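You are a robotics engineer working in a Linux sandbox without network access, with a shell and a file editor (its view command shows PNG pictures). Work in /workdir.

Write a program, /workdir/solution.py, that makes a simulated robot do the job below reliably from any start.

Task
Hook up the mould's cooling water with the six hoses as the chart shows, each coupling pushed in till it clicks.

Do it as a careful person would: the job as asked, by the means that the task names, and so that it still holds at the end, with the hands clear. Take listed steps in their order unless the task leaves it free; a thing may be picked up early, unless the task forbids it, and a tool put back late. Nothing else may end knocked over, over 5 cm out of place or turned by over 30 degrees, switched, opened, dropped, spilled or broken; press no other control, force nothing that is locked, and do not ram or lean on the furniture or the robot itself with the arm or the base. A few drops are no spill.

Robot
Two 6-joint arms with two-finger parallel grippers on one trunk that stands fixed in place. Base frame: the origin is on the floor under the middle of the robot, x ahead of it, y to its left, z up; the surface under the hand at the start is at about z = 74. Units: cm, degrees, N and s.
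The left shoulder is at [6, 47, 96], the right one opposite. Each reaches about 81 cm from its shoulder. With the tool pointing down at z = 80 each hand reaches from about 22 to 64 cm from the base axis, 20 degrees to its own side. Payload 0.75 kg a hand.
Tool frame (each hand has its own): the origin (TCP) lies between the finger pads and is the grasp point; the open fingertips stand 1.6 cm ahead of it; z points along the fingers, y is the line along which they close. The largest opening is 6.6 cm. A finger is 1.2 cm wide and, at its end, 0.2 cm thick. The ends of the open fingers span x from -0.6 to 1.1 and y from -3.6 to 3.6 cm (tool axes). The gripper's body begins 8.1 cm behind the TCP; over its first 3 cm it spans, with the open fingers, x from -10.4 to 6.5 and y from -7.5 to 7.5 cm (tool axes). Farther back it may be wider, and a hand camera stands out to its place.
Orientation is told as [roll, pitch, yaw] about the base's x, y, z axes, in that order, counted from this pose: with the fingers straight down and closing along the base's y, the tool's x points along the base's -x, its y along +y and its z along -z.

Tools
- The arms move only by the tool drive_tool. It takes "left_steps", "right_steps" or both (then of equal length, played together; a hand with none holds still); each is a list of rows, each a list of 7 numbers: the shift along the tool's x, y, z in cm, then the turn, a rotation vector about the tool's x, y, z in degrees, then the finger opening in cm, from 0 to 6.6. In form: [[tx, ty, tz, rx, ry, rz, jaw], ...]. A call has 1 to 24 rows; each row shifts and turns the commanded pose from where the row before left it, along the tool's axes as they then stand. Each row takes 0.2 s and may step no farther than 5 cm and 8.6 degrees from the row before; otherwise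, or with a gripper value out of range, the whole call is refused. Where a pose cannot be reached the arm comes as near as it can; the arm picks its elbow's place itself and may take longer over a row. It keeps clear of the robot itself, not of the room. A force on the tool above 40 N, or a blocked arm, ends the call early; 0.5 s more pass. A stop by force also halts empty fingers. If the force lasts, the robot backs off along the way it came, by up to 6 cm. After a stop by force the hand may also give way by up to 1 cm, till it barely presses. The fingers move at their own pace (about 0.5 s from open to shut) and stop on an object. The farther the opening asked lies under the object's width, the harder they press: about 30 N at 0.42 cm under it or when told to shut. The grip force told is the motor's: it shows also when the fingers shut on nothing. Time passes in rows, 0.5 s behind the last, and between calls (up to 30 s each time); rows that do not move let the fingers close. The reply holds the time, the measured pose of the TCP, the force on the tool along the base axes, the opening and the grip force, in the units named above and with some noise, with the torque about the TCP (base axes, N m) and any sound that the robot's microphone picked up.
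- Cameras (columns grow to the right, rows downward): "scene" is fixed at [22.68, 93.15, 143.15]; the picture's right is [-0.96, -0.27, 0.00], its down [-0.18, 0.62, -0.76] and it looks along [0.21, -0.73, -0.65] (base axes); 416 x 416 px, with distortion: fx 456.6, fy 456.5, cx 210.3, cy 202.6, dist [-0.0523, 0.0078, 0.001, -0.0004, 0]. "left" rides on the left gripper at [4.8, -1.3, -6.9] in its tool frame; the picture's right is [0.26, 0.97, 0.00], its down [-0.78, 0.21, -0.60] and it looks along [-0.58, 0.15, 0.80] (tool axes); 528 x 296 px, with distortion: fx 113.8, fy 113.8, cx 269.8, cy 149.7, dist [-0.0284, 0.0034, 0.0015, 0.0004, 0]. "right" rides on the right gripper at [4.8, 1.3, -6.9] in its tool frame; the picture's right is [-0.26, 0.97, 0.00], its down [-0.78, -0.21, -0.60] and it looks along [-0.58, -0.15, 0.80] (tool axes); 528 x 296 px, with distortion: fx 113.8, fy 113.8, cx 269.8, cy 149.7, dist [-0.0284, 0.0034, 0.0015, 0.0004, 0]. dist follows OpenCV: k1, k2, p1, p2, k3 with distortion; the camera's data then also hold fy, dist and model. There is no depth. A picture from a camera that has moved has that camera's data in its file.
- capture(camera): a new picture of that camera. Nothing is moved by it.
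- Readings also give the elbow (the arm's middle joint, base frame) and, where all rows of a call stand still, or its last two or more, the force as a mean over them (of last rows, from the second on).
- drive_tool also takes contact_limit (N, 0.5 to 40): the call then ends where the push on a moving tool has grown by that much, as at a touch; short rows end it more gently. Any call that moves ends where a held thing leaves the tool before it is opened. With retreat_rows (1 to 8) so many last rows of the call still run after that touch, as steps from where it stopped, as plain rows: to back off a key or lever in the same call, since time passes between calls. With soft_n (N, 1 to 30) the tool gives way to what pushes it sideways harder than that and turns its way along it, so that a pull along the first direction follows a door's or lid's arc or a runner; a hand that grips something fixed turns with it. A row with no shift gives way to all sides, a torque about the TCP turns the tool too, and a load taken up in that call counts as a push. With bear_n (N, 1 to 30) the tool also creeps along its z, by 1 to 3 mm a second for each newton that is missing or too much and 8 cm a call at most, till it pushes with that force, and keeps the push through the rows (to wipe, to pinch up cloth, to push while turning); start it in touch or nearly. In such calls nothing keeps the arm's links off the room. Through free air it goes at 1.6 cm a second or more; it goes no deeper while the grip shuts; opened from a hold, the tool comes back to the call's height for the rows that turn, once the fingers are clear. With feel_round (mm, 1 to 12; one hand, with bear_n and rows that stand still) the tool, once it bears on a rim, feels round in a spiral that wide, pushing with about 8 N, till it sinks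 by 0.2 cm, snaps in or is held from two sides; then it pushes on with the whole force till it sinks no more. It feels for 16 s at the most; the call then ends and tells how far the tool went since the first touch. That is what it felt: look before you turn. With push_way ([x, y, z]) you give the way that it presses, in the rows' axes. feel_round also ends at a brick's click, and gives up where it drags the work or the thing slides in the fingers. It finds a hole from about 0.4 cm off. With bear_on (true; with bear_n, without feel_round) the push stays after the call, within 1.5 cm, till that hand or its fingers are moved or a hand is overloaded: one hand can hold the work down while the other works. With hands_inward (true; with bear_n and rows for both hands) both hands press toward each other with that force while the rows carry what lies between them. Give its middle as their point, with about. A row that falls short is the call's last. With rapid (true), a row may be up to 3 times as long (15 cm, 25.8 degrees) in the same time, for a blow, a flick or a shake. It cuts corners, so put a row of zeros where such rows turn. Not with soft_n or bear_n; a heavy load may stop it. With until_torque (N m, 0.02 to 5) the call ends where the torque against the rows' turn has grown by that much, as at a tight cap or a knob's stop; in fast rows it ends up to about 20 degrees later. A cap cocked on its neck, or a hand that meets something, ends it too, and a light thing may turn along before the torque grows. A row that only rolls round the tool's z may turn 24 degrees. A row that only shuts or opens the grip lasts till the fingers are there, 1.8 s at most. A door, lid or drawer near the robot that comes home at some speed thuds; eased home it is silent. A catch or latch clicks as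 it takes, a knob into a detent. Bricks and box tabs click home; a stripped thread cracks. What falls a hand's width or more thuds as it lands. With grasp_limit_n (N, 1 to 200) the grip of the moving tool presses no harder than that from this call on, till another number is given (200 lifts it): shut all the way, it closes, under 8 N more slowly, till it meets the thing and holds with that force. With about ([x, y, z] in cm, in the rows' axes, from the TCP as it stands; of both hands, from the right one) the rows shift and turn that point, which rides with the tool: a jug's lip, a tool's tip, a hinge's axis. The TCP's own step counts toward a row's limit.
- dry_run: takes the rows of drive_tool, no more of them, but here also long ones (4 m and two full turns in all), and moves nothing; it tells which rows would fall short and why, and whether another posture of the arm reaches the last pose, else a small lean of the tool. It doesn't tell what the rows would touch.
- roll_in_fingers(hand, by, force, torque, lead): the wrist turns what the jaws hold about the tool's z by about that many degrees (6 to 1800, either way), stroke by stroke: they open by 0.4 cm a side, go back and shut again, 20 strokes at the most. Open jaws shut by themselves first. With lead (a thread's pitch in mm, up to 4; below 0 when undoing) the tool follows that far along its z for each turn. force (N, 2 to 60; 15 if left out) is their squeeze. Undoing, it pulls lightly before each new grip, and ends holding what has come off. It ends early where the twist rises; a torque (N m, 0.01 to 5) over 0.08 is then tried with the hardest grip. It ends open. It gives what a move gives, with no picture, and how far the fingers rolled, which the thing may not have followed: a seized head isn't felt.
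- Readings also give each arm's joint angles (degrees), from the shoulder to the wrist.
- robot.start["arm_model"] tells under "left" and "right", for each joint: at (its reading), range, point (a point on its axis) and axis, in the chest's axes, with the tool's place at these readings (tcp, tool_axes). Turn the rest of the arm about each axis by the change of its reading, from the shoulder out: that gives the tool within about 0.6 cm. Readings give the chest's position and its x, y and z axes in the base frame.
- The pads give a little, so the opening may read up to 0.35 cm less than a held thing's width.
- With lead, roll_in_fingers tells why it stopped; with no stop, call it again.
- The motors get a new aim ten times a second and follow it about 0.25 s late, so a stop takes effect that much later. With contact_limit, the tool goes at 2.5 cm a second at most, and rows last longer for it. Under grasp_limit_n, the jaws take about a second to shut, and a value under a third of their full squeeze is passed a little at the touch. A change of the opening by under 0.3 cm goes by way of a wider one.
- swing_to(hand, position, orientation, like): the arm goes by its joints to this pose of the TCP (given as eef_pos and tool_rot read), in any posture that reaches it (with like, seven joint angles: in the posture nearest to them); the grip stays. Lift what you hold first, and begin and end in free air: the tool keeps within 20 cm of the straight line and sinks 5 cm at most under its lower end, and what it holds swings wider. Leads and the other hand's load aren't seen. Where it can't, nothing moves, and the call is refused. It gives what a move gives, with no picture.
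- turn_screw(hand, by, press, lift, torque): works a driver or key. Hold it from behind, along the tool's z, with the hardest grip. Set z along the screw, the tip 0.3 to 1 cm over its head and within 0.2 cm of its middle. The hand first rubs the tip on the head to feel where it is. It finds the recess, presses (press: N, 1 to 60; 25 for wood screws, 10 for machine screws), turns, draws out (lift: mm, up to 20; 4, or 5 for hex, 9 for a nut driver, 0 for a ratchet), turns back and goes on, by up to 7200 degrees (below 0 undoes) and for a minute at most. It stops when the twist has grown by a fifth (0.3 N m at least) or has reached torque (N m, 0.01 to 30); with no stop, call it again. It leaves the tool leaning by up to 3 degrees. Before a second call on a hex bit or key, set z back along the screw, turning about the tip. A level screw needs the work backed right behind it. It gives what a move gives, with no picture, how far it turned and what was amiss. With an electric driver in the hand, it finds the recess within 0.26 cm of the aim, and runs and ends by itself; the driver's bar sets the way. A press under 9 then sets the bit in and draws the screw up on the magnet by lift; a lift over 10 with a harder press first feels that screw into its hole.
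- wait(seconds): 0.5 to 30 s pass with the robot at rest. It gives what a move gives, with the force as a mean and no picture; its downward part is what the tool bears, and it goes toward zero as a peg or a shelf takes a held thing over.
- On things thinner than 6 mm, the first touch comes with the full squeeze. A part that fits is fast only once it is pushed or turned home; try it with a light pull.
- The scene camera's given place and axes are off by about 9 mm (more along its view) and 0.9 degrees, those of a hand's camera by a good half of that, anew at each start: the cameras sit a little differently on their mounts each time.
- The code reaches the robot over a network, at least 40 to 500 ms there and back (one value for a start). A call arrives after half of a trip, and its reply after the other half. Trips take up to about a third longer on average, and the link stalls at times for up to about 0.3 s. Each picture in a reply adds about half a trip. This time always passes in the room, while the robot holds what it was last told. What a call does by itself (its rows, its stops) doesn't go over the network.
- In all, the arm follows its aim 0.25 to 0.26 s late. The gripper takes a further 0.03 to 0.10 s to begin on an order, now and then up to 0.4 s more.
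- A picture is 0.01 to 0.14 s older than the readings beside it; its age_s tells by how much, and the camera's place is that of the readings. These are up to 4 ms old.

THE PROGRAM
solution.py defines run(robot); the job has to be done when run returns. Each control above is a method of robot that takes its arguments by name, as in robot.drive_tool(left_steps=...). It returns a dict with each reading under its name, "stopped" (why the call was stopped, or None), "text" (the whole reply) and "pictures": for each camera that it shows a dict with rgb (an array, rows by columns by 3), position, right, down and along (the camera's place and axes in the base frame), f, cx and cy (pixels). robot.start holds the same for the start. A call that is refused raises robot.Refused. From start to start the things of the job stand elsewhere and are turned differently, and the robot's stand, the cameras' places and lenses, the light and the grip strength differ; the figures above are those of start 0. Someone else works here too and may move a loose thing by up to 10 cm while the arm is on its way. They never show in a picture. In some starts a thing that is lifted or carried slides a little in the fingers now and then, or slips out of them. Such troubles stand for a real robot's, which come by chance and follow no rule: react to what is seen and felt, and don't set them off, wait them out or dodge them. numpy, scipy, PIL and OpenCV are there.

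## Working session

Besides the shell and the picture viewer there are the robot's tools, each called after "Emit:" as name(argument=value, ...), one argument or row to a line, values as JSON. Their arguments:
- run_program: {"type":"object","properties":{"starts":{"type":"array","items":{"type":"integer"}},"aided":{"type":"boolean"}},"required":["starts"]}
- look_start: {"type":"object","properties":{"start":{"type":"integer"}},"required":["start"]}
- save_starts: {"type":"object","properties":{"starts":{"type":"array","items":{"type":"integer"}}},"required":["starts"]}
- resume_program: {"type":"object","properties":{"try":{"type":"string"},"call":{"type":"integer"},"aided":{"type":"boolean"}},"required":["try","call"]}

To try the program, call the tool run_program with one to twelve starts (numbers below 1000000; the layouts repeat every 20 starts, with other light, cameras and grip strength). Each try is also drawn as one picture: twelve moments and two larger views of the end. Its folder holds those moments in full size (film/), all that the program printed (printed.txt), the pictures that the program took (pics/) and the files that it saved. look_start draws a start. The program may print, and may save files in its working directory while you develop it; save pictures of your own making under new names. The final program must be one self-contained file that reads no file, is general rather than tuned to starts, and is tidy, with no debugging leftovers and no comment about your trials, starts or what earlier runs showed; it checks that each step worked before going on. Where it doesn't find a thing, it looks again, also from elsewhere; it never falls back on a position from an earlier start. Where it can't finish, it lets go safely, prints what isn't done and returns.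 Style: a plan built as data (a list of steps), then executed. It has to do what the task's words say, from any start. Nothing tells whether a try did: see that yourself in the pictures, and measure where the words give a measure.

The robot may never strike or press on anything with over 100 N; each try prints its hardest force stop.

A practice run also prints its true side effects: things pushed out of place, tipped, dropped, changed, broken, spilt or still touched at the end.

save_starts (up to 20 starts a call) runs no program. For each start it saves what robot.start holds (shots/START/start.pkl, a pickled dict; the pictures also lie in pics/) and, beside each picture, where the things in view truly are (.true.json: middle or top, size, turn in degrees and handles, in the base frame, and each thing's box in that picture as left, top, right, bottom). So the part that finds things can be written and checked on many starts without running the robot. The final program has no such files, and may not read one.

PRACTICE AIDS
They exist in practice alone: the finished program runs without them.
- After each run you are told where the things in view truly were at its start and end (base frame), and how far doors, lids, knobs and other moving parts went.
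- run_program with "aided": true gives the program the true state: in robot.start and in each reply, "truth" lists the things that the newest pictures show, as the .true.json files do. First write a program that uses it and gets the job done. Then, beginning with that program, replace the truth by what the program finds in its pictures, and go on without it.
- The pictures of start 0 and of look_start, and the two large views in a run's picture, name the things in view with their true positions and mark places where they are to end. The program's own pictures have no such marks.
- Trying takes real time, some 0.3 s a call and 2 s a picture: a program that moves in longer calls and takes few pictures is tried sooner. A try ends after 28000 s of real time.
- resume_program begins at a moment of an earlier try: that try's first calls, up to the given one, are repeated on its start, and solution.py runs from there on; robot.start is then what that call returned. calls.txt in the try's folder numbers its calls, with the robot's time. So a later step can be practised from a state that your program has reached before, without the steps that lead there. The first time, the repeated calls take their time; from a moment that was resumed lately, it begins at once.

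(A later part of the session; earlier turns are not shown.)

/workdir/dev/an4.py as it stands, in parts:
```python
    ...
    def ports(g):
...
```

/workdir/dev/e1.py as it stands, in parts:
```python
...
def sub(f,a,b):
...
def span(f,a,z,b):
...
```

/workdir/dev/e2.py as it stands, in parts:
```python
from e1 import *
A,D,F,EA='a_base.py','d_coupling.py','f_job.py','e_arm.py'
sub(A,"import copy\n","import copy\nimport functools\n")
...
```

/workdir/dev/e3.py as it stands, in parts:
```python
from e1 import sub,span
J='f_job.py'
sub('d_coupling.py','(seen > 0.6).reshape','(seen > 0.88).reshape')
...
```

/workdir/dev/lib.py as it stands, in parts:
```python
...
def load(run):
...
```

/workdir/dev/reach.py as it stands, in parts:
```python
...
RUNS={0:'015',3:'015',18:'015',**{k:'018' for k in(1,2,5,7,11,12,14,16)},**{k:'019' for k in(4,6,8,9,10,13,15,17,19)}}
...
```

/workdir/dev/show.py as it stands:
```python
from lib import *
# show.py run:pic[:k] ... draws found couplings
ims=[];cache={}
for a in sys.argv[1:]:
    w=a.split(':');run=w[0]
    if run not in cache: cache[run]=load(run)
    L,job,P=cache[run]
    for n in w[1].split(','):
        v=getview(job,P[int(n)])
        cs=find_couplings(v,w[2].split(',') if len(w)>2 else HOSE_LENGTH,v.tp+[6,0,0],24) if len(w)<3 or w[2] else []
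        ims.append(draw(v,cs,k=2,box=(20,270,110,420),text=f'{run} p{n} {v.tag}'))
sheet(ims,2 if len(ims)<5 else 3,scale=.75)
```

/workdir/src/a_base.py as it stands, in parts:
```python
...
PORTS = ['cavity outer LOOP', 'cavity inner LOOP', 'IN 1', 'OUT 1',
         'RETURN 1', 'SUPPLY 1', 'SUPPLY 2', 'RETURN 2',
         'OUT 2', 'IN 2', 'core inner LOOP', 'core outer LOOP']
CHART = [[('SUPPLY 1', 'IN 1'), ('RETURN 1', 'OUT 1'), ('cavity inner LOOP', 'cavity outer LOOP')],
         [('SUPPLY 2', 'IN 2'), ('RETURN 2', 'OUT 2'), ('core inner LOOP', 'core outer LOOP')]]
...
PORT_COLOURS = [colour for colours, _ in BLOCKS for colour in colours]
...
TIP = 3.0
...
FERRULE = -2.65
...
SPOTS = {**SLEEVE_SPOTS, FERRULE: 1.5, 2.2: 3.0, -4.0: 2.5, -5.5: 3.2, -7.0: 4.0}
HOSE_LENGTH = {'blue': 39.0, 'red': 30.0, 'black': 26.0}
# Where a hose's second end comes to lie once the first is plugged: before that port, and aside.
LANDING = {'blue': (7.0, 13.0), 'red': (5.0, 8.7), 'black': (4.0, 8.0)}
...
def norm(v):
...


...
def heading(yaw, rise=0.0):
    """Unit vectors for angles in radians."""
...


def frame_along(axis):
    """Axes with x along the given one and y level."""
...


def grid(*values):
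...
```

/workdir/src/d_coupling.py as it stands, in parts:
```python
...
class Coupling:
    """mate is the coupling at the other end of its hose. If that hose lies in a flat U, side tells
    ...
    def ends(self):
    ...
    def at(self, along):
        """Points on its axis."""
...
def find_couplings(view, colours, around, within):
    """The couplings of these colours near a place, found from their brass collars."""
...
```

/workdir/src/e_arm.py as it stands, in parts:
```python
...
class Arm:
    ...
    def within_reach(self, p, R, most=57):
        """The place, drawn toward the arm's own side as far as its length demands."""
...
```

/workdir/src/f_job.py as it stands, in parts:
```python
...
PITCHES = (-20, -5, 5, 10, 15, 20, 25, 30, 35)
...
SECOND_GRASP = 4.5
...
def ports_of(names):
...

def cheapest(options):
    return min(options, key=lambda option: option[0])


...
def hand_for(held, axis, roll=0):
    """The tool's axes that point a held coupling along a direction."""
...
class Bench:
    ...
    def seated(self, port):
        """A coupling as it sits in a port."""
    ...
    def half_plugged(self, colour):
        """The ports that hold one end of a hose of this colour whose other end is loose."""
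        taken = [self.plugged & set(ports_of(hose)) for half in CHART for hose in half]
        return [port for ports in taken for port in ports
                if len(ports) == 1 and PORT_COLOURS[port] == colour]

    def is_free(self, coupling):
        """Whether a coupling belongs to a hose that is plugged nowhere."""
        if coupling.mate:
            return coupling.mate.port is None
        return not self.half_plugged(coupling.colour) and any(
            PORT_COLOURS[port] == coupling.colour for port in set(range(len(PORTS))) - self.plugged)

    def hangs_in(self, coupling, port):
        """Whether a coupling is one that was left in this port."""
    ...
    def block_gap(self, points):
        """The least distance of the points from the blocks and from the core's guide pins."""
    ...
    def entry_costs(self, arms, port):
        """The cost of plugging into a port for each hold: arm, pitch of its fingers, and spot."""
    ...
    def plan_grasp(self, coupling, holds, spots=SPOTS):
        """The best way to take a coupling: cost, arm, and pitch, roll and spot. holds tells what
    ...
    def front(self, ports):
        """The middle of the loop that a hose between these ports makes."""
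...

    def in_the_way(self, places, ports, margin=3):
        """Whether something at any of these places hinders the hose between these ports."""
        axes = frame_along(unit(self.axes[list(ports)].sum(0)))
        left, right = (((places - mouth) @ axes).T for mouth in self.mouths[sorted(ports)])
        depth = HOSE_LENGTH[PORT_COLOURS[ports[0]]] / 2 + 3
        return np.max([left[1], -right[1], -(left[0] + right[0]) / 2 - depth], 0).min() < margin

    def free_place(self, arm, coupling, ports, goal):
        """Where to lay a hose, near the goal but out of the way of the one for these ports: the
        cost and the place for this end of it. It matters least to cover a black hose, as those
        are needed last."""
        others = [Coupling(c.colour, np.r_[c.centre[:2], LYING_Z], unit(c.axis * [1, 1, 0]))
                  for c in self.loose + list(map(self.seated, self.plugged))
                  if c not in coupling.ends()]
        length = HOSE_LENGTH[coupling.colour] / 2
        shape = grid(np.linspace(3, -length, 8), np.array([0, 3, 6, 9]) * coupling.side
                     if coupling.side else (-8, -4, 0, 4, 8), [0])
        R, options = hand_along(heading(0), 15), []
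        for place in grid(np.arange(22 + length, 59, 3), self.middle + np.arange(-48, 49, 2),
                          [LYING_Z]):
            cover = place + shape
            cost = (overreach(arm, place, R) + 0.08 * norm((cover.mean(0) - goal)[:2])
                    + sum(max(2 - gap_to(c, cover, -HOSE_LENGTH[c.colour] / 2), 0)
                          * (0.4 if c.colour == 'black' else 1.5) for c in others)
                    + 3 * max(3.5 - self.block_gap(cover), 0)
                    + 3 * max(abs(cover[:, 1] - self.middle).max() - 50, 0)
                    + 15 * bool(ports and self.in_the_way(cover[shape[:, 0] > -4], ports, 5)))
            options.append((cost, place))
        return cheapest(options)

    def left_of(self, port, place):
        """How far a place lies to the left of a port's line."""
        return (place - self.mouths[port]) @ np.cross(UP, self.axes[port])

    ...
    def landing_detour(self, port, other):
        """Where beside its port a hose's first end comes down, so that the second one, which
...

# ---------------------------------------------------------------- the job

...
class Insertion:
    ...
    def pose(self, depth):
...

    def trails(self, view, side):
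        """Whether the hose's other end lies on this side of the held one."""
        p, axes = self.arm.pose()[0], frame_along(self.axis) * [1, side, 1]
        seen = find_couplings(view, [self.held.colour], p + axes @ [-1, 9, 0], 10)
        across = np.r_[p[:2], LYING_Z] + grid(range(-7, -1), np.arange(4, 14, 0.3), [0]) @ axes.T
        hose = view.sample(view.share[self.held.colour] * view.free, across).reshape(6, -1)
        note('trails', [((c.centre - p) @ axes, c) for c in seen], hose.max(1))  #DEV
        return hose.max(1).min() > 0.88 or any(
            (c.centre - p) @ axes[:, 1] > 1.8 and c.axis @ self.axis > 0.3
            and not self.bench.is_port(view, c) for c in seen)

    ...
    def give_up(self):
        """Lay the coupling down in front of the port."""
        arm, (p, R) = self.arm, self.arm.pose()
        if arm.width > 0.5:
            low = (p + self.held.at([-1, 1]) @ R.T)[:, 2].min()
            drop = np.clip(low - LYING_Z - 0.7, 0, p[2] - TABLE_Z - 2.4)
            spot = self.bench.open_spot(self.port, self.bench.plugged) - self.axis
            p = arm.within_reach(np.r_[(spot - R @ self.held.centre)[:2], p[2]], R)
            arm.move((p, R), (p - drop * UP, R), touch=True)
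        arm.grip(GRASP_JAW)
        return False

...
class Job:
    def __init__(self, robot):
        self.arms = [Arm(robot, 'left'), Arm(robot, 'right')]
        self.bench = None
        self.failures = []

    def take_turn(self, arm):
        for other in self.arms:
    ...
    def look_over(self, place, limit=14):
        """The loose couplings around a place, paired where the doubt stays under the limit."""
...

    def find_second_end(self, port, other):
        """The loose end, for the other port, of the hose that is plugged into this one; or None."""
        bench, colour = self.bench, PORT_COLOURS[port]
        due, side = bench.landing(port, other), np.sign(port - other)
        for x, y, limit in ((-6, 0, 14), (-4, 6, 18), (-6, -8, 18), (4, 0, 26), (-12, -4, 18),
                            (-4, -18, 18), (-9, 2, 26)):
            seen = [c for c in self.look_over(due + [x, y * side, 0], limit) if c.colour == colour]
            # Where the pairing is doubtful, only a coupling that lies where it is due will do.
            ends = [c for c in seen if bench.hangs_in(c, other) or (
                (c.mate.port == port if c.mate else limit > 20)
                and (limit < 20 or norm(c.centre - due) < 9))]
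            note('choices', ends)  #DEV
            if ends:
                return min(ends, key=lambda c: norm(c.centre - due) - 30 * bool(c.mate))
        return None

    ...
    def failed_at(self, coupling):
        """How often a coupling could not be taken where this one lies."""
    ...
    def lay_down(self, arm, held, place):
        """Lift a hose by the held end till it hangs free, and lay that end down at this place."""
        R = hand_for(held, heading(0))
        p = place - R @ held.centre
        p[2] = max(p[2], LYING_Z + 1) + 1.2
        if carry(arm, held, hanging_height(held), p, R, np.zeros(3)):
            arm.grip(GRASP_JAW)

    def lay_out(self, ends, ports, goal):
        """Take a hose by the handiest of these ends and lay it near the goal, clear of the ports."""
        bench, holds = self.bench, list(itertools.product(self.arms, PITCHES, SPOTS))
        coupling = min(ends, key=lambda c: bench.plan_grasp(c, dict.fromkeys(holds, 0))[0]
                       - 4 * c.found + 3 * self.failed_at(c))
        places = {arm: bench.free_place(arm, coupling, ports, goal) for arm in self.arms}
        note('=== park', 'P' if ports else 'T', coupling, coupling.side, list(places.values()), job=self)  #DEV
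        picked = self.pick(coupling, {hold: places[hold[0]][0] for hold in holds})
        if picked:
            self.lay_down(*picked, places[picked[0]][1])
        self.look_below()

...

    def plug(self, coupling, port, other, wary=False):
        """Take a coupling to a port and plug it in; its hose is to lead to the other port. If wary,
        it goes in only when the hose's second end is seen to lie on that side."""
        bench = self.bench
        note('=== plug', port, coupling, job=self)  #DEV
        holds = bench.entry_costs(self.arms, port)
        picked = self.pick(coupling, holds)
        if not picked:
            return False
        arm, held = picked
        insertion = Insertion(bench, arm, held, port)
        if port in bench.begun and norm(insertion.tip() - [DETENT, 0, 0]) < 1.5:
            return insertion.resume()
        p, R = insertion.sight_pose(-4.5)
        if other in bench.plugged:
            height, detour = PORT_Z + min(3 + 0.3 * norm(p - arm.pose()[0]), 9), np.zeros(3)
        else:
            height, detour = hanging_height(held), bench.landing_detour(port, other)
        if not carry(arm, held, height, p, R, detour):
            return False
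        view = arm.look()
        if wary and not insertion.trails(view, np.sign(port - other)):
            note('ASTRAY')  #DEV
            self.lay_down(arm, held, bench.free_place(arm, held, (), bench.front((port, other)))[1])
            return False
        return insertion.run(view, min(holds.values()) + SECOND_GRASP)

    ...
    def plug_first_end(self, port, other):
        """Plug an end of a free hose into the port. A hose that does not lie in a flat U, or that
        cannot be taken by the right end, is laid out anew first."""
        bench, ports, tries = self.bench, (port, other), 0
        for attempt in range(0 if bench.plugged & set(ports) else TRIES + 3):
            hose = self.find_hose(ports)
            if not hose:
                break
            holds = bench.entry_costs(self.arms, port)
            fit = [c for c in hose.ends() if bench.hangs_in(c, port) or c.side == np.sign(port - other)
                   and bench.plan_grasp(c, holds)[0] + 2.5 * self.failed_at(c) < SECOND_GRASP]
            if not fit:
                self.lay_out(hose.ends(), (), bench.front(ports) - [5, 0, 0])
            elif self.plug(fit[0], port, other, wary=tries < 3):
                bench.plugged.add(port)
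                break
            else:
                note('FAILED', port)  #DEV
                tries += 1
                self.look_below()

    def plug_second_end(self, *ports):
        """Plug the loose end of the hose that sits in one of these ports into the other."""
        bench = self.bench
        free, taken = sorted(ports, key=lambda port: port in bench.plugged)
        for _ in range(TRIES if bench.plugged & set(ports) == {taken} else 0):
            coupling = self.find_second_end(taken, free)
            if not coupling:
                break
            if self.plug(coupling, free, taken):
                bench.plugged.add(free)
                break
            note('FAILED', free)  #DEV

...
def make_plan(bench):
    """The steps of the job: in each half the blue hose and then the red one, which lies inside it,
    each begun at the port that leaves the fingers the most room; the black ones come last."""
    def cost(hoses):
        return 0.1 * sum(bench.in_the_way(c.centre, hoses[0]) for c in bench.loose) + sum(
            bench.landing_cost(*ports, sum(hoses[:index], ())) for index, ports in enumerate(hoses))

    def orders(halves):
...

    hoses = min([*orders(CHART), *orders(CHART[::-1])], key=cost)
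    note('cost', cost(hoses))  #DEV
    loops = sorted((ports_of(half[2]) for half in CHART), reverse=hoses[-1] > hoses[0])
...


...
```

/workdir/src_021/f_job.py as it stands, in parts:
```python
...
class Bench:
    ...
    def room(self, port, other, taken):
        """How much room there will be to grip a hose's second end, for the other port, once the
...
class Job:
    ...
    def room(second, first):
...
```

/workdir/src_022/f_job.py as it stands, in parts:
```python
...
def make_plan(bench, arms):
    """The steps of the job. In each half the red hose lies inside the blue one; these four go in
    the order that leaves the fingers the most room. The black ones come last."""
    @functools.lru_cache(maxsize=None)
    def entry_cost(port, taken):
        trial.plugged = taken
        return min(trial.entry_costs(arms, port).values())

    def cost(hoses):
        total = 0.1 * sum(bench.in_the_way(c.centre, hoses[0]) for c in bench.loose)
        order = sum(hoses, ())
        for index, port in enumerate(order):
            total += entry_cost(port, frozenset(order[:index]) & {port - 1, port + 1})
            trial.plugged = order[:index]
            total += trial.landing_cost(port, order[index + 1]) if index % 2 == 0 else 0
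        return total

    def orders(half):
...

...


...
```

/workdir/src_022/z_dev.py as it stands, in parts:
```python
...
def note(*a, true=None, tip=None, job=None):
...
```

```bash
cd /workdir/dev; python3 drag.py 2,5,6,9 022_49 022_79 022_42 022_36 023_99 023_47 | cut -c1-200; python3 show.py 023_99:44,46: 023_73:49: 023_57:35: 023_40:58,66:
```

```text
022_49 5 roll 0>-6 m(-5.4 -0.3|-4.5 8.2) m(-3.9 -1.0|-4.4 8.3) m(-2.9 -0.3|-4.4 9.2) m(-2.0 -0.1|-4.2 9.5) m(-1.0 -0.1|-3.6 10.1) p(-0.0 -0.1|-2.8 10.7)
022_49 9 roll 0>-0 m(-5.9 1.2|-6.8 12.8) m(-4.3 0.9|-6.7 12.6) m(-3.2 0.1|-6.4 12.6) m(-2.5 -0.1|-6.3 12.7) m(-1.8 -0.0|-5.9 12.7) p(-0.1 0.0|-4.2 13.2)
022_79 6 roll -0>0 m(-5.8 -0.6|-5.6 5.5) m(-4.1 -1.0|-5.1 6.8) m(-3.1 0.0|-4.3 7.5) m(-2.4 0.0|-4.3 7.6) m(-1.4 0.0|-3.8 7.8) p(-0.7 0.0|-3.7 7.8) p(-0.5 0.0|-2.8 8.0)
022_79 5 roll 6>-0 m(-5.6 0.7|-4.5 9.0) m(-4.0 1.0|-4.3 9.1) m(-3.1 0.1|-4.2 9.5) m(-2.0 0.1|-4.0 10.1) m(-1.0 -0.0|-3.5 10.6) p(0.0 0.0|-3.1 10.9)
022_42 5 roll 21>-0 m(-6.1 1.7|-5.5 11.0) m(-4.1 1.6|-5.4 11.1) m(-3.2 0.1|-5.2 11.1) m(-2.3 0.0|-5.1 11.3) m(-1.1 0.0|-4.7 11.5) p(-0.3 0.0|-4.3 11.8)
022_42 6 roll -0>-0 m(-2.6 -0.0|-6.1 11.5) m(-1.6 -0.0|-5.0 11.8) p(-0.7 -0.0|-4.3 12.0) p(-0.1 -0.0|-3.8 12.1)
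022_36 5 roll -0>0 m(-5.8 1.1|-8.2 11.8) m(-4.2 1.3|-7.3 12.1) m(-2.9 0.1|-6.9 12.4) m(-2.0 -0.1|-6.6 12.6) m(-1.7 -0.1|-5.9 12.7) m(-0.9 -0.0|-5.7 12.8) p(-0.7 -0.0|-4.7 13.1) p(0.0 0.0|-4.6 13.2)
022_36 6 roll 0>-0 m(-5.4 -0.9|-6.4 9.8) m(-4.1 -1.3|-6.3 9.9) m(-2.9 -0.1|-6.3 10.0) m(-2.2 0.1|-5.7 10.2) m(-1.5 0.0|-5.6 10.3) p(-0.7 0.0|-5.4 10.4) p(-0.6 0.0|-4.7 10.5)
023_99 6 roll 0>-0 m(-6.1 -0.2|-8.1 10.3) m(-2.1 -0.1|-4.8 11.3) m(-1.1 0.0|-4.0 11.6) p(-0.8 0.0|-3.2 11.6) p(0.0 0.0|-2.9 11.7)
023_99 5 roll -20>-0 m(-5.9 0.2|-9.0 12.4) m(-4.1 0.6|-7.4 12.5) m(-3.2 -0.0|-6.8 12.6) m(-2.2 -0.0|-6.2 12.7) m(-1.5 -0.0|-5.7 12.8) m(-1.1 -0.0|-5.1 12.9) p(-0.4 -0.0|-4.1 13.1)
023_47 2 roll 0>0 m(-5.9 1.2|-8.4 12.5) m(-4.3 0.8|-7.7 12.7) m(-3.0 0.2|-6.9 12.9) m(-2.1 -0.1|-6.5 12.9) m(-1.4 0.0|-5.9 13.1) p(-0.7 0.1|-5.1 13.2) p(0.0 0.0|-4.8 13.4)
023_47 9 roll 0>-0 m(-2.6 0.0|-4.9 10.6) m(-1.9 0.0|-4.5 10.7) m(-1.1 -0.0|-3.8 11.0) p(-0.6 -0.0|-3.1 11.2) p(0.0 0.0|-2.5 11.3)
```

View /workdir/v/all.png

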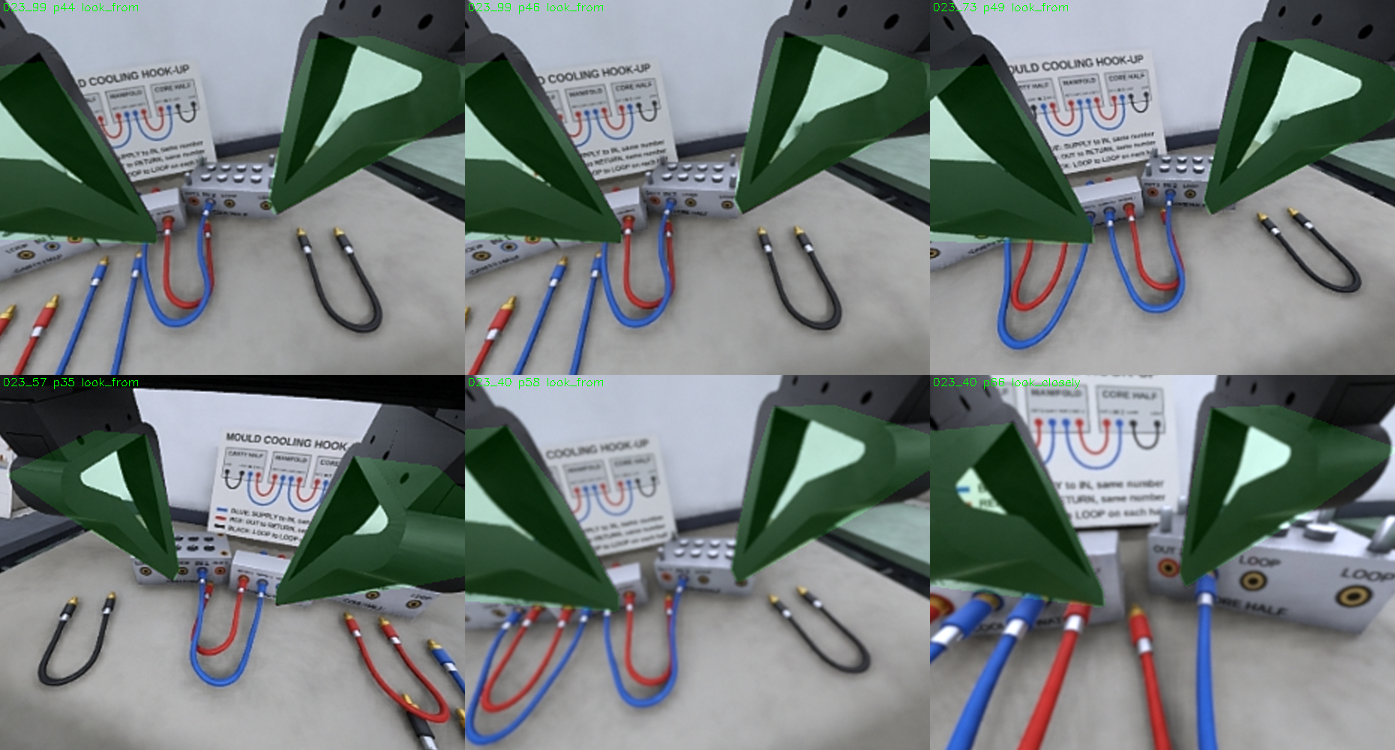

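```bash
cd /workdir/dev; rm -rf ../src_023; cp -r ../src ../src_023; cat > e4.py <<'E'
from e1 import sub,span
J='f_job.py'
span('a_base.py',"# Where a hose's second end comes to lie","\nUP =",'''# Where a hose's second end comes to lie once the first is plugged: ahead of that port, and toward
# its own. Next to the other hose of its half, the first end comes down off its port by a detour;
# this leaves the second end outside a red hose and inside a blue one.
LANDING = {'blue': (-6.0, 12.5, 0), 'red': (-2.7, 10.0, 0), 'black': (-2.7, 8.0, 0)}
DETOUR = {'blue': (0, 9.0, 0), 'red': (2.0, -5.5, 0), 'black': (0, 0, 0)}
''')
span(J,"    def left_of(","# ---------------------------------------------------------------- the job",'''    def toward(self, port):
        """Axes at a port: ahead, toward the other port of its hose, and up."""
        return frame_along(self.axes[port]) * [1, side_of(port), 1]

    def landing(self, port):
        """Where a hose's second end lies once the first is in this port, if nothing hinders it."""
        return self.mouths[port] + self.toward(port) @ LANDING[PORT_COLOURS[port]]

    def lack_of_room(self, port, end, taken):
        """How much room the fingers lack, between the taken ports, to grip that second end here."""
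        other, side = partner(port), side_of(port)
        gaps = [way * (end - self.seated(other + way * side).at(FERRULE)) @ self.toward(port)[:, 1]
                for way in (1, -1) if other + way * side in taken]
        return 4.5 - min(gaps + [4.5])

    def detour(self, port, taken):
        """Where off its port a hose's first end comes down, so that the second one, which hangs
        from it, comes to lie clear of the blocks and the taken ports."""
        colour, axes = PORT_COLOURS[port], self.toward(port)
        neighbour = port + side_of(port) * np.sign(DETOUR[colour][1])
        detour = axes @ DETOUR[colour] * (neighbour in taken)
        while self.block_gap(self.mouths[port] + axes @ [-4.5, LANDING[colour][1], 0] + detour) < 1:
            detour = detour - self.axes[port]
        return detour

    def landing_cost(self, port, taken):
        """A cost for beginning a hose at this port; a block pushes its second end back and aside."""
        aside = self.toward(port)[:, 1]
        shift = 0.4 * self.detour(port, taken) @ aside
        end, other = self.landing(port) + shift * aside, partner(port)
        push = max(1 - (self.mouths[other] - end) @ self.axes[other], 0)
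        return self.lack_of_room(port, end + push * aside, taken) + 0.5 * push + 0.35 * max(shift, 0)

    def open_spot(self, port):
        """Where to lay down the coupling for this port so that it can be taken again."""
        first = partner(port)
        if first not in self.plugged:
            return self.mouths[port] - 9 * self.axes[port]
        places = self.landing(first) + np.outer(np.linspace(0, DETOUR[PORT_COLOURS[port]][1], 12),
                                                self.toward(first)[:, 1])
        place = min(places, key=lambda place: self.lack_of_room(first, place, self.plugged))
        while self.block_gap(place) < 4:
            place = place - 0.5 * self.axes[first]
        return place


''')
sub(J,'''def cheapest(options):''','''def partner(port):
    """The other port of this one's hose."""
    return next(sum(ports_of(hose)) - port for half in CHART for hose in half if PORTS[port] in hose)


def side_of(port):
    """1 where that other port lies to the left, else -1."""
    return 1 if partner(port) < port else -1


def cheapest(options):''')
span(J,"        taken = [self.plugged & set(ports_of(hose))","    def is_free",'''        return [port for port in self.plugged
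                if PORT_COLOURS[port] == colour and partner(port) not in self.plugged]

''')
sub(J,"def in_the_way(self, places, ports, margin=3):","def in_the_way(self, places, ports, margin=4):")
sub(J,"cover[shape[:, 0] > -4], ports, 5)","cover[shape[:, 0] > -4], ports, 6)")
span(J,"    def trails(self","        seen = find_couplings(view, [self.held",'''    def trails(self, view):
        """Whether the hose's other end lies beside the held one, on the side of its own port."""
        p, axes = self.arm.pose()[0], self.bench.toward(self.port)
''')
sub(J,"grid(range(-7, -1), np.arange(4, 14, 0.3), [0])","grid(range(-7, -1), np.arange(3, 20, 0.3), [0])")
sub(J,"p + axes @ [-1, 9, 0], 10)","p + axes @ [-1, 11, 0], 12)")
sub(J,"return hose.max(1).min() > 0.88 or any(","return (hose.max(1) > 0.88).sum() > 3 or any(")
sub(J,"spot = self.bench.open_spot(self.port, self.bench.plugged) - self.axis\n            p = arm.within_reach(np.r_[(spot - R @ self.held.centre)[:2], p[2]], R)",
"place = self.bench.open_spot(self.port) - R @ self.held.centre\n            p = arm.within_reach(np.r_[place[:2], p[2]], R, 58.5)")
sub(J,'''    def find_second_end(self, port, other):
        """The loose end, for the other port, of the hose that is plugged into this one; or None."""
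        bench, colour = self.bench, PORT_COLOURS[port]
        due, side = bench.landing(port, other), np.sign(port - other)
''','''    def find_second_end(self, port):
        """The loose end of the hose that is plugged into this port, or None."""
        bench, colour = self.bench, PORT_COLOURS[port]
        due = bench.landing(port) + 0.4 * bench.detour(port, bench.plugged)
''')
sub(J,'''((-6, 0, 14), (-4, 6, 18), (-6, -8, 18), (4, 0, 26), (-12, -4, 18),
                            (-4, -18, 18), (-9, 2, 26)):
            seen = [c for c in self.look_over(due + [x, y * side, 0], limit) if c.colour == colour]
''','''((-8, 0, 14), (-6, 6, 18), (-8, -8, 18), (2, 0, 26), (-14, -4, 18),
                            (-6, -18, 18), (-11, 2, 26)):
            seen = [c for c in self.look_over(due + [x, y * side_of(port), 0], limit)
                    if c.colour == colour]
''')
sub(J,"ends = [c for c in seen if bench.hangs_in(c, other) or (","ends = [c for c in seen if bench.hangs_in(c, partner(port)) or (")
sub(J,'''    def plug(self, coupling, port, other, wary=False):
        """Take a coupling to a port and plug it in; its hose is to lead to the other port. If wary,
        it goes in only when the hose's second end is seen to lie on that side."""''','''    def plug(self, coupling, port, wary=False):
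        """Take a coupling to a port and plug it in. If wary, it goes in only when the hose's second
        end is seen to lie on the proper side."""''')
sub(J,"        if other in bench.plugged:\n            height","        if partner(port) in bench.plugged:\n            height")
sub(J,"bench.landing_detour(port, other)","bench.detour(port, bench.plugged)")
sub(J,"insertion.trails(view, np.sign(port - other))","insertion.trails(view)")
sub(J,"            self.lay_down(arm, held, bench.free_place(arm, held, (), bench.front((port, other)))[1])\n","""            front = bench.front((port, partner(port)))
            self.lay_down(arm, held, bench.free_place(arm, held, (), front)[1])
""")
span(J,"            fit = [c for c in hose.ends()","            if not fit:",'''            fit = [c for c in hose.ends() if bench.hangs_in(c, port) or c.side == side_of(port)
                   and bench.plan_grasp(c, holds)[0] + 2.5 * self.failed_at(c) < SECOND_GRASP]
''')
sub(J,"self.plug(fit[0], port, other, wary=tries < 3)","self.plug(fit[0], port, wary=tries < 3)")
sub(J,"self.find_second_end(taken, free)","self.find_second_end(taken)")
sub(J,"self.plug(coupling, free, taken)","self.plug(coupling, free)")
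# a hose that has landed crossed is taken by its other end next
sub(J,"        self.failures = []\n","        self.failures = []\n        self.last_laid = Coupling('none', np.zeros(3), heading(0))\n")
sub(J,"""        R = hand_for(held, heading(0))
        p = place - R @ held.centre
""","""        self.last_laid = Coupling(held.colour, place, heading(0))
        R = hand_for(held, heading(0))
        p = place - R @ held.centre
""")
span(J,'''        """Take a hose by the handiest of these ends''',"        places = {arm",'''        """Take a hose by the handiest of these ends and lay it near the goal, clear of the ports.
        If it has just been laid out and its ends still cross, the other end serves better."""
        bench, holds = self.bench, list(itertools.product(self.arms, PITCHES, SPOTS))
        off, last = cheapest([(norm((c.at(TIP) - self.last_laid.at(TIP))[:2])
                               + 3 * norm(c.axis - self.last_laid.axis), c) for c in ends])
        coupling = min(ends, key=lambda c: bench.plan_grasp(c, dict.fromkeys(holds, 0))[0]
                       - 4 * c.found + 3 * self.failed_at(c) + 7 * (c is last and off < 6))
''')
span(J,'''    """The steps of the job: in each half''',"    note('cost'",'''    """The steps of the job. In each half the red hose lies inside the blue one; these four go in
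    the order that leaves the fingers the most room. The black ones come last."""
    def cost(hoses):
        return 0.1 * sum(bench.in_the_way(c.centre, hoses[0]) for c in bench.loose) + sum(
            bench.landing_cost(ports[0], sum(hoses[:index], ())) for index, ports in enumerate(hoses))

    def orders(half):
        for hoses in itertools.permutations(map(ports_of, half[:2])):
            yield from itertools.product(*[(ports, ports[::-1]) for ports in hoses])

    hoses = min((first + second for halves in itertools.permutations(CHART)
                 for first, second in itertools.product(*map(orders, halves))), key=cost)
''')
E
python3 e4.py; cat > plans.py <<'E'
from reach import *
import io,contextlib
for k in sorted(RUNS):
    L,job,P=load(f'{RUNS[k]}_{k}');b=job.bench;b.plugged=set();b.loose=[];t=time.time()
    with contextlib.redirect_stdout(io.StringIO()): plan=make_plan(b)
    s=f'{k:2d}'
    for _,p,o in plan[1:12:3]:
        s+=f' | L{b.landing_cost(p,b.plugged):.1f} d{(b.detour(p,b.plugged)@b.toward(p))[:2].round().astype(int).tolist()}'
        for q in(p,o):
            h=b.entry_costs(job.arms,q);best=min(h,key=lambda k:h[k]+SPOTS[k[2]]+((k[1]-14)/20)**2);b.plugged.add(q)
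            s+=f' {q}'+(f'({h[best]:.1f} {best[0].side[0]}{best[1]} s{best[2]})' if h[best]>.8 else '')
    print(s,flush=True)
E
python3 plans.py
```

```text
 0 | L0.0 d[0, 0] 7 8 | L1.3 d[-5, 0] 9 6 | L0.0 d[0, 0] 4 3 | L1.3 d[0, 9] 5 2
 1 | L0.0 d[0, 0] 5 2 | L1.3 d[0, 0] 3 4 | L0.0 d[0, 0] 9 6 | L0.7 d[0, 0] 8 7
 2 | L0.0 d[0, 0] 4 3(6.8 l25 s-0.7) | L1.0 d[-4, 0] 2(2.6 l25 s-0.7) 5 | L0.0 d[0, 0] 7 8 | L1.3 d[0, 9] 6 9
 3 | L0.0 d[0, 0] 6 9 | L1.2 d[0, 0] 8 7 | L0.0 d[0, 0] 4 3 | L1.9 d[0, 9] 5 2
 4 | L0.0 d[0, 0] 8 7 | L1.9 d[0, 0] 9 6 | L0.0 d[0, 0] 4 3 | L1.3 d[0, 9] 5 2
 5 | L0.0 d[0, 0] 5 2 | L0.6 d[0, 0] 4 3 | L0.0 d[0, 0] 7 8 | L1.3 d[0, 9] 6 9
 6 | L0.0 d[0, 0] 5 2 | L2.0 d[0, 0] 4 3 | L0.0 d[0, 0] 7 8 | L1.4 d[0, 9] 6 9
 7 | L0.0 d[0, 0] 8 7 | L2.4 d[-1, 0] 6 9 | L0.0 d[0, 0] 3 4 | L1.3 d[0, 9] 5 2
 8 | L0.0 d[0, 0] 5(0.9 r25 s-0.7) 2 | L2.3 d[0, 0] 3 4(1.1 l30 s-0.7) | L0.0 d[0, 0] 8 7 | L1.3 d[0, 9] 6 9
 9 | L0.0 d[-1, 0] 6 9 | L1.5 d[0, 0] 8 7(1.7 r35 s-0.7) | L0.0 d[0, 0] 4 3 | L1.3 d[0, 9] 5 2
10 | L0.0 d[0, 0] 5 2 | L2.2 d[0, 0] 3 4 | L0.0 d[0, 0] 7 8 | L1.3 d[0, 9] 6 9
11 | L0.0 d[-2, 0] 5 2 | L2.4 d[0, 0] 3 4(2.3 l35 s-0.7) | L0.0 d[0, 0] 9 6 | L0.3 d[0, 0] 7 8
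12 | L0.0 d[0, 0] 6 9 | L0.9 d[0, 0] 8 7 | L0.0 d[0, 0] 3 4 | L1.6 d[0, 9] 5 2
13 | L0.0 d[0, 0] 7 8(2.0 r15 s0.1) | L0.8 d[0, 0] 6 9 | L0.0 d[0, 0] 4 3 | L1.3 d[0, 9] 5 2
14 | L0.0 d[0, 0] 5 2 | L1.5 d[0, 0] 3 4(1.0 l30 s-0.7) | L0.0 d[0, 0] 8 7 | L1.3 d[-1, 9] 6 9
15 | L0.0 d[0, 0] 6 9 | L2.8 d[0, 0] 7 8 | L0.0 d[0, 0] 4 3 | L1.3 d[0, 9] 5 2
16 | L0.0 d[0, 0] 5 2 | L1.6 d[0, 0] 3(1.0 r30 s-0.7) 4 | L0.0 d[0, 0] 7 8 | L1.3 d[0, 9] 6 9
17 | L0.0 d[0, 0] 4 3 | L0.0 d[-1, 0] 2 5 | L0.0 d[0, 0] 7 8 | L1.3 d[0, 9] 6 9
18 | L0.0 d[-1, 0] 5 2 | L2.8 d[0, 0] 3 4 | L0.0 d[0, 0] 7(1.3 r25 s-0.7) 8 | L1.3 d[0, 9] 6 9
19 | L0.0 d[0, 0] 7 8(5.1 r15 s0.1) | L0.4 d[0, 0] 6 9 | L0.0 d[0, 0] 4 3 | L1.3 d[0, 9] 5 2
```

```bash
cd /workdir && ls && wc -l src/*.py && cat src/a_base.py
```

```text
build.py
dev
pics
resume.txt
runs
shots
solution.py
src
src_018
src_021
src_022
src_023
start0
v
   95 src/a_base.py
  154 src/b_view.py
  149 src/c_ports.py
  238 src/d_coupling.py
  205 src/e_arm.py
  910 src/f_job.py
   48 src/z_dev.py
 1799 total
"""Hooks up the mould's cooling water: six hoses, twelve couplings, each pushed in till it clicks.

The hand cameras find the ports and the couplings. Each coupling is gripped by its sleeve,
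measured in the fingers right in front of its port, led along the port's axis and pushed home.
Lengths are in cm and forces in N.
"""
import copy
import itertools
from dataclasses import dataclass

import cv2
import numpy as np
from scipy.optimize import least_squares
from scipy.spatial.transform import Rotation
from scipy.special import ndtr

# The ports from left to right, and the blue, red and black hose of each half, as on the chart.
PORTS = ['cavity outer LOOP', 'cavity inner LOOP', 'IN 1', 'OUT 1',
         'RETURN 1', 'SUPPLY 1', 'SUPPLY 2', 'RETURN 2',
         'OUT 2', 'IN 2', 'core inner LOOP', 'core outer LOOP']
CHART = [[('SUPPLY 1', 'IN 1'), ('RETURN 1', 'OUT 1'), ('cavity inner LOOP', 'cavity outer LOOP')],
         [('SUPPLY 2', 'IN 2'), ('RETURN 2', 'OUT 2'), ('core inner LOOP', 'core outer LOOP')]]

# Cavity half, manifold and core half: ring colours and the ports' distances from the first one.
BLOCKS = [(('black', 'black', 'blue', 'red'), np.array([0, 8.2, 12.8, 17.0])),
          (('red', 'blue', 'blue', 'red'), np.array([0, 4.2, 8.4, 12.6])),
          (('red', 'blue', 'black', 'black'), np.array([0, 4.2, 8.8, 17.0]))]
BLOCK_RIMS = (2.5, 3.2, 2.5)
PORT_COLOURS = [colour for colours, _ in BLOCKS for colour in colours]
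PORT_RADII = np.array([0.44, 0.86, 1.33])
TABLE_Z = 74.0
PORT_Z = TABLE_Z + 4.2
LYING_Z = TABLE_Z + 0.87

# A coupling along its axis, counted from its middle: from, to, radius, what it is made of.
PARTS = [(-3.9, -3.0, 0.46, 'colour'), (-3.0, -1.8, 0.58, 'steel'), (-1.8, 0.8, 0.87, 'colour'),
         (0.8, 1.6, 0.92, 'brass'), (1.6, 3.0, 0.41, 'brass')]
TIP = 3.0
SLEEVE = -0.7
FERRULE = -2.65
DETENT = 1.0
SEATED = 1.4
# Where along a coupling the fingers may take it, and at what cost. Only a grip on the sleeve
# serves for plugging; by a thinner part it can be laid down in a better place.
SLEEVE_SPOTS = {SLEEVE: 0, -1.2: 1.1, 0.1: 1.5}
SPOTS = {**SLEEVE_SPOTS, FERRULE: 1.5, 2.2: 3.0, -4.0: 2.5, -5.5: 3.2, -7.0: 4.0}
HOSE_LENGTH = {'blue': 39.0, 'red': 30.0, 'black': 26.0}
# Where a hose's second end comes to lie once the first is plugged: ahead of that port, and toward
# its own. Next to the other hose of its half, the first end comes down off its port by a detour;
# this leaves the second end outside a red hose and inside a blue one.
LANDING = {'blue': (-6.0, 12.5, 0), 'red': (-2.7, 10.0, 0), 'black': (-2.7, 8.0, 0)}
DETOUR = {'blue': (0, 9.0, 0), 'red': (2.0, -5.5, 0), 'black': (0, 0, 0)}

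UP = np.array([0.0, 0.0, 1.0])
FINGERS_DOWN = np.diag([-1.0, 1.0, -1.0])


# ---------------------------------------------------------------- geometry

def norm(v):
    return np.linalg.norm(v, axis=-1)


def unit(v):
    return v / (norm(v)[..., None] + 1e-12)


def turn(rotvec):
    return cv2.Rodrigues(np.array(rotvec, float))[0]


def turn_of(R):
    return Rotation.from_matrix(R).as_rotvec()


def euler(order, degrees):
    return Rotation.from_euler(order, degrees, degrees=True).as_matrix()


def heading(yaw, rise=0.0):
    """Unit vectors for angles in radians."""
    yaw, rise = np.broadcast_arrays(yaw, rise)
    return np.stack([np.cos(yaw) * np.cos(rise), np.sin(yaw) * np.cos(rise), np.sin(rise)], -1)


def frame_along(axis):
    """Axes with x along the given one and y level."""
    side = unit(np.cross(UP, axis))
    return np.stack([axis, side, np.cross(axis, side)], -1)


def grid(*values):
    return np.array(list(itertools.product(*values)), float)
```

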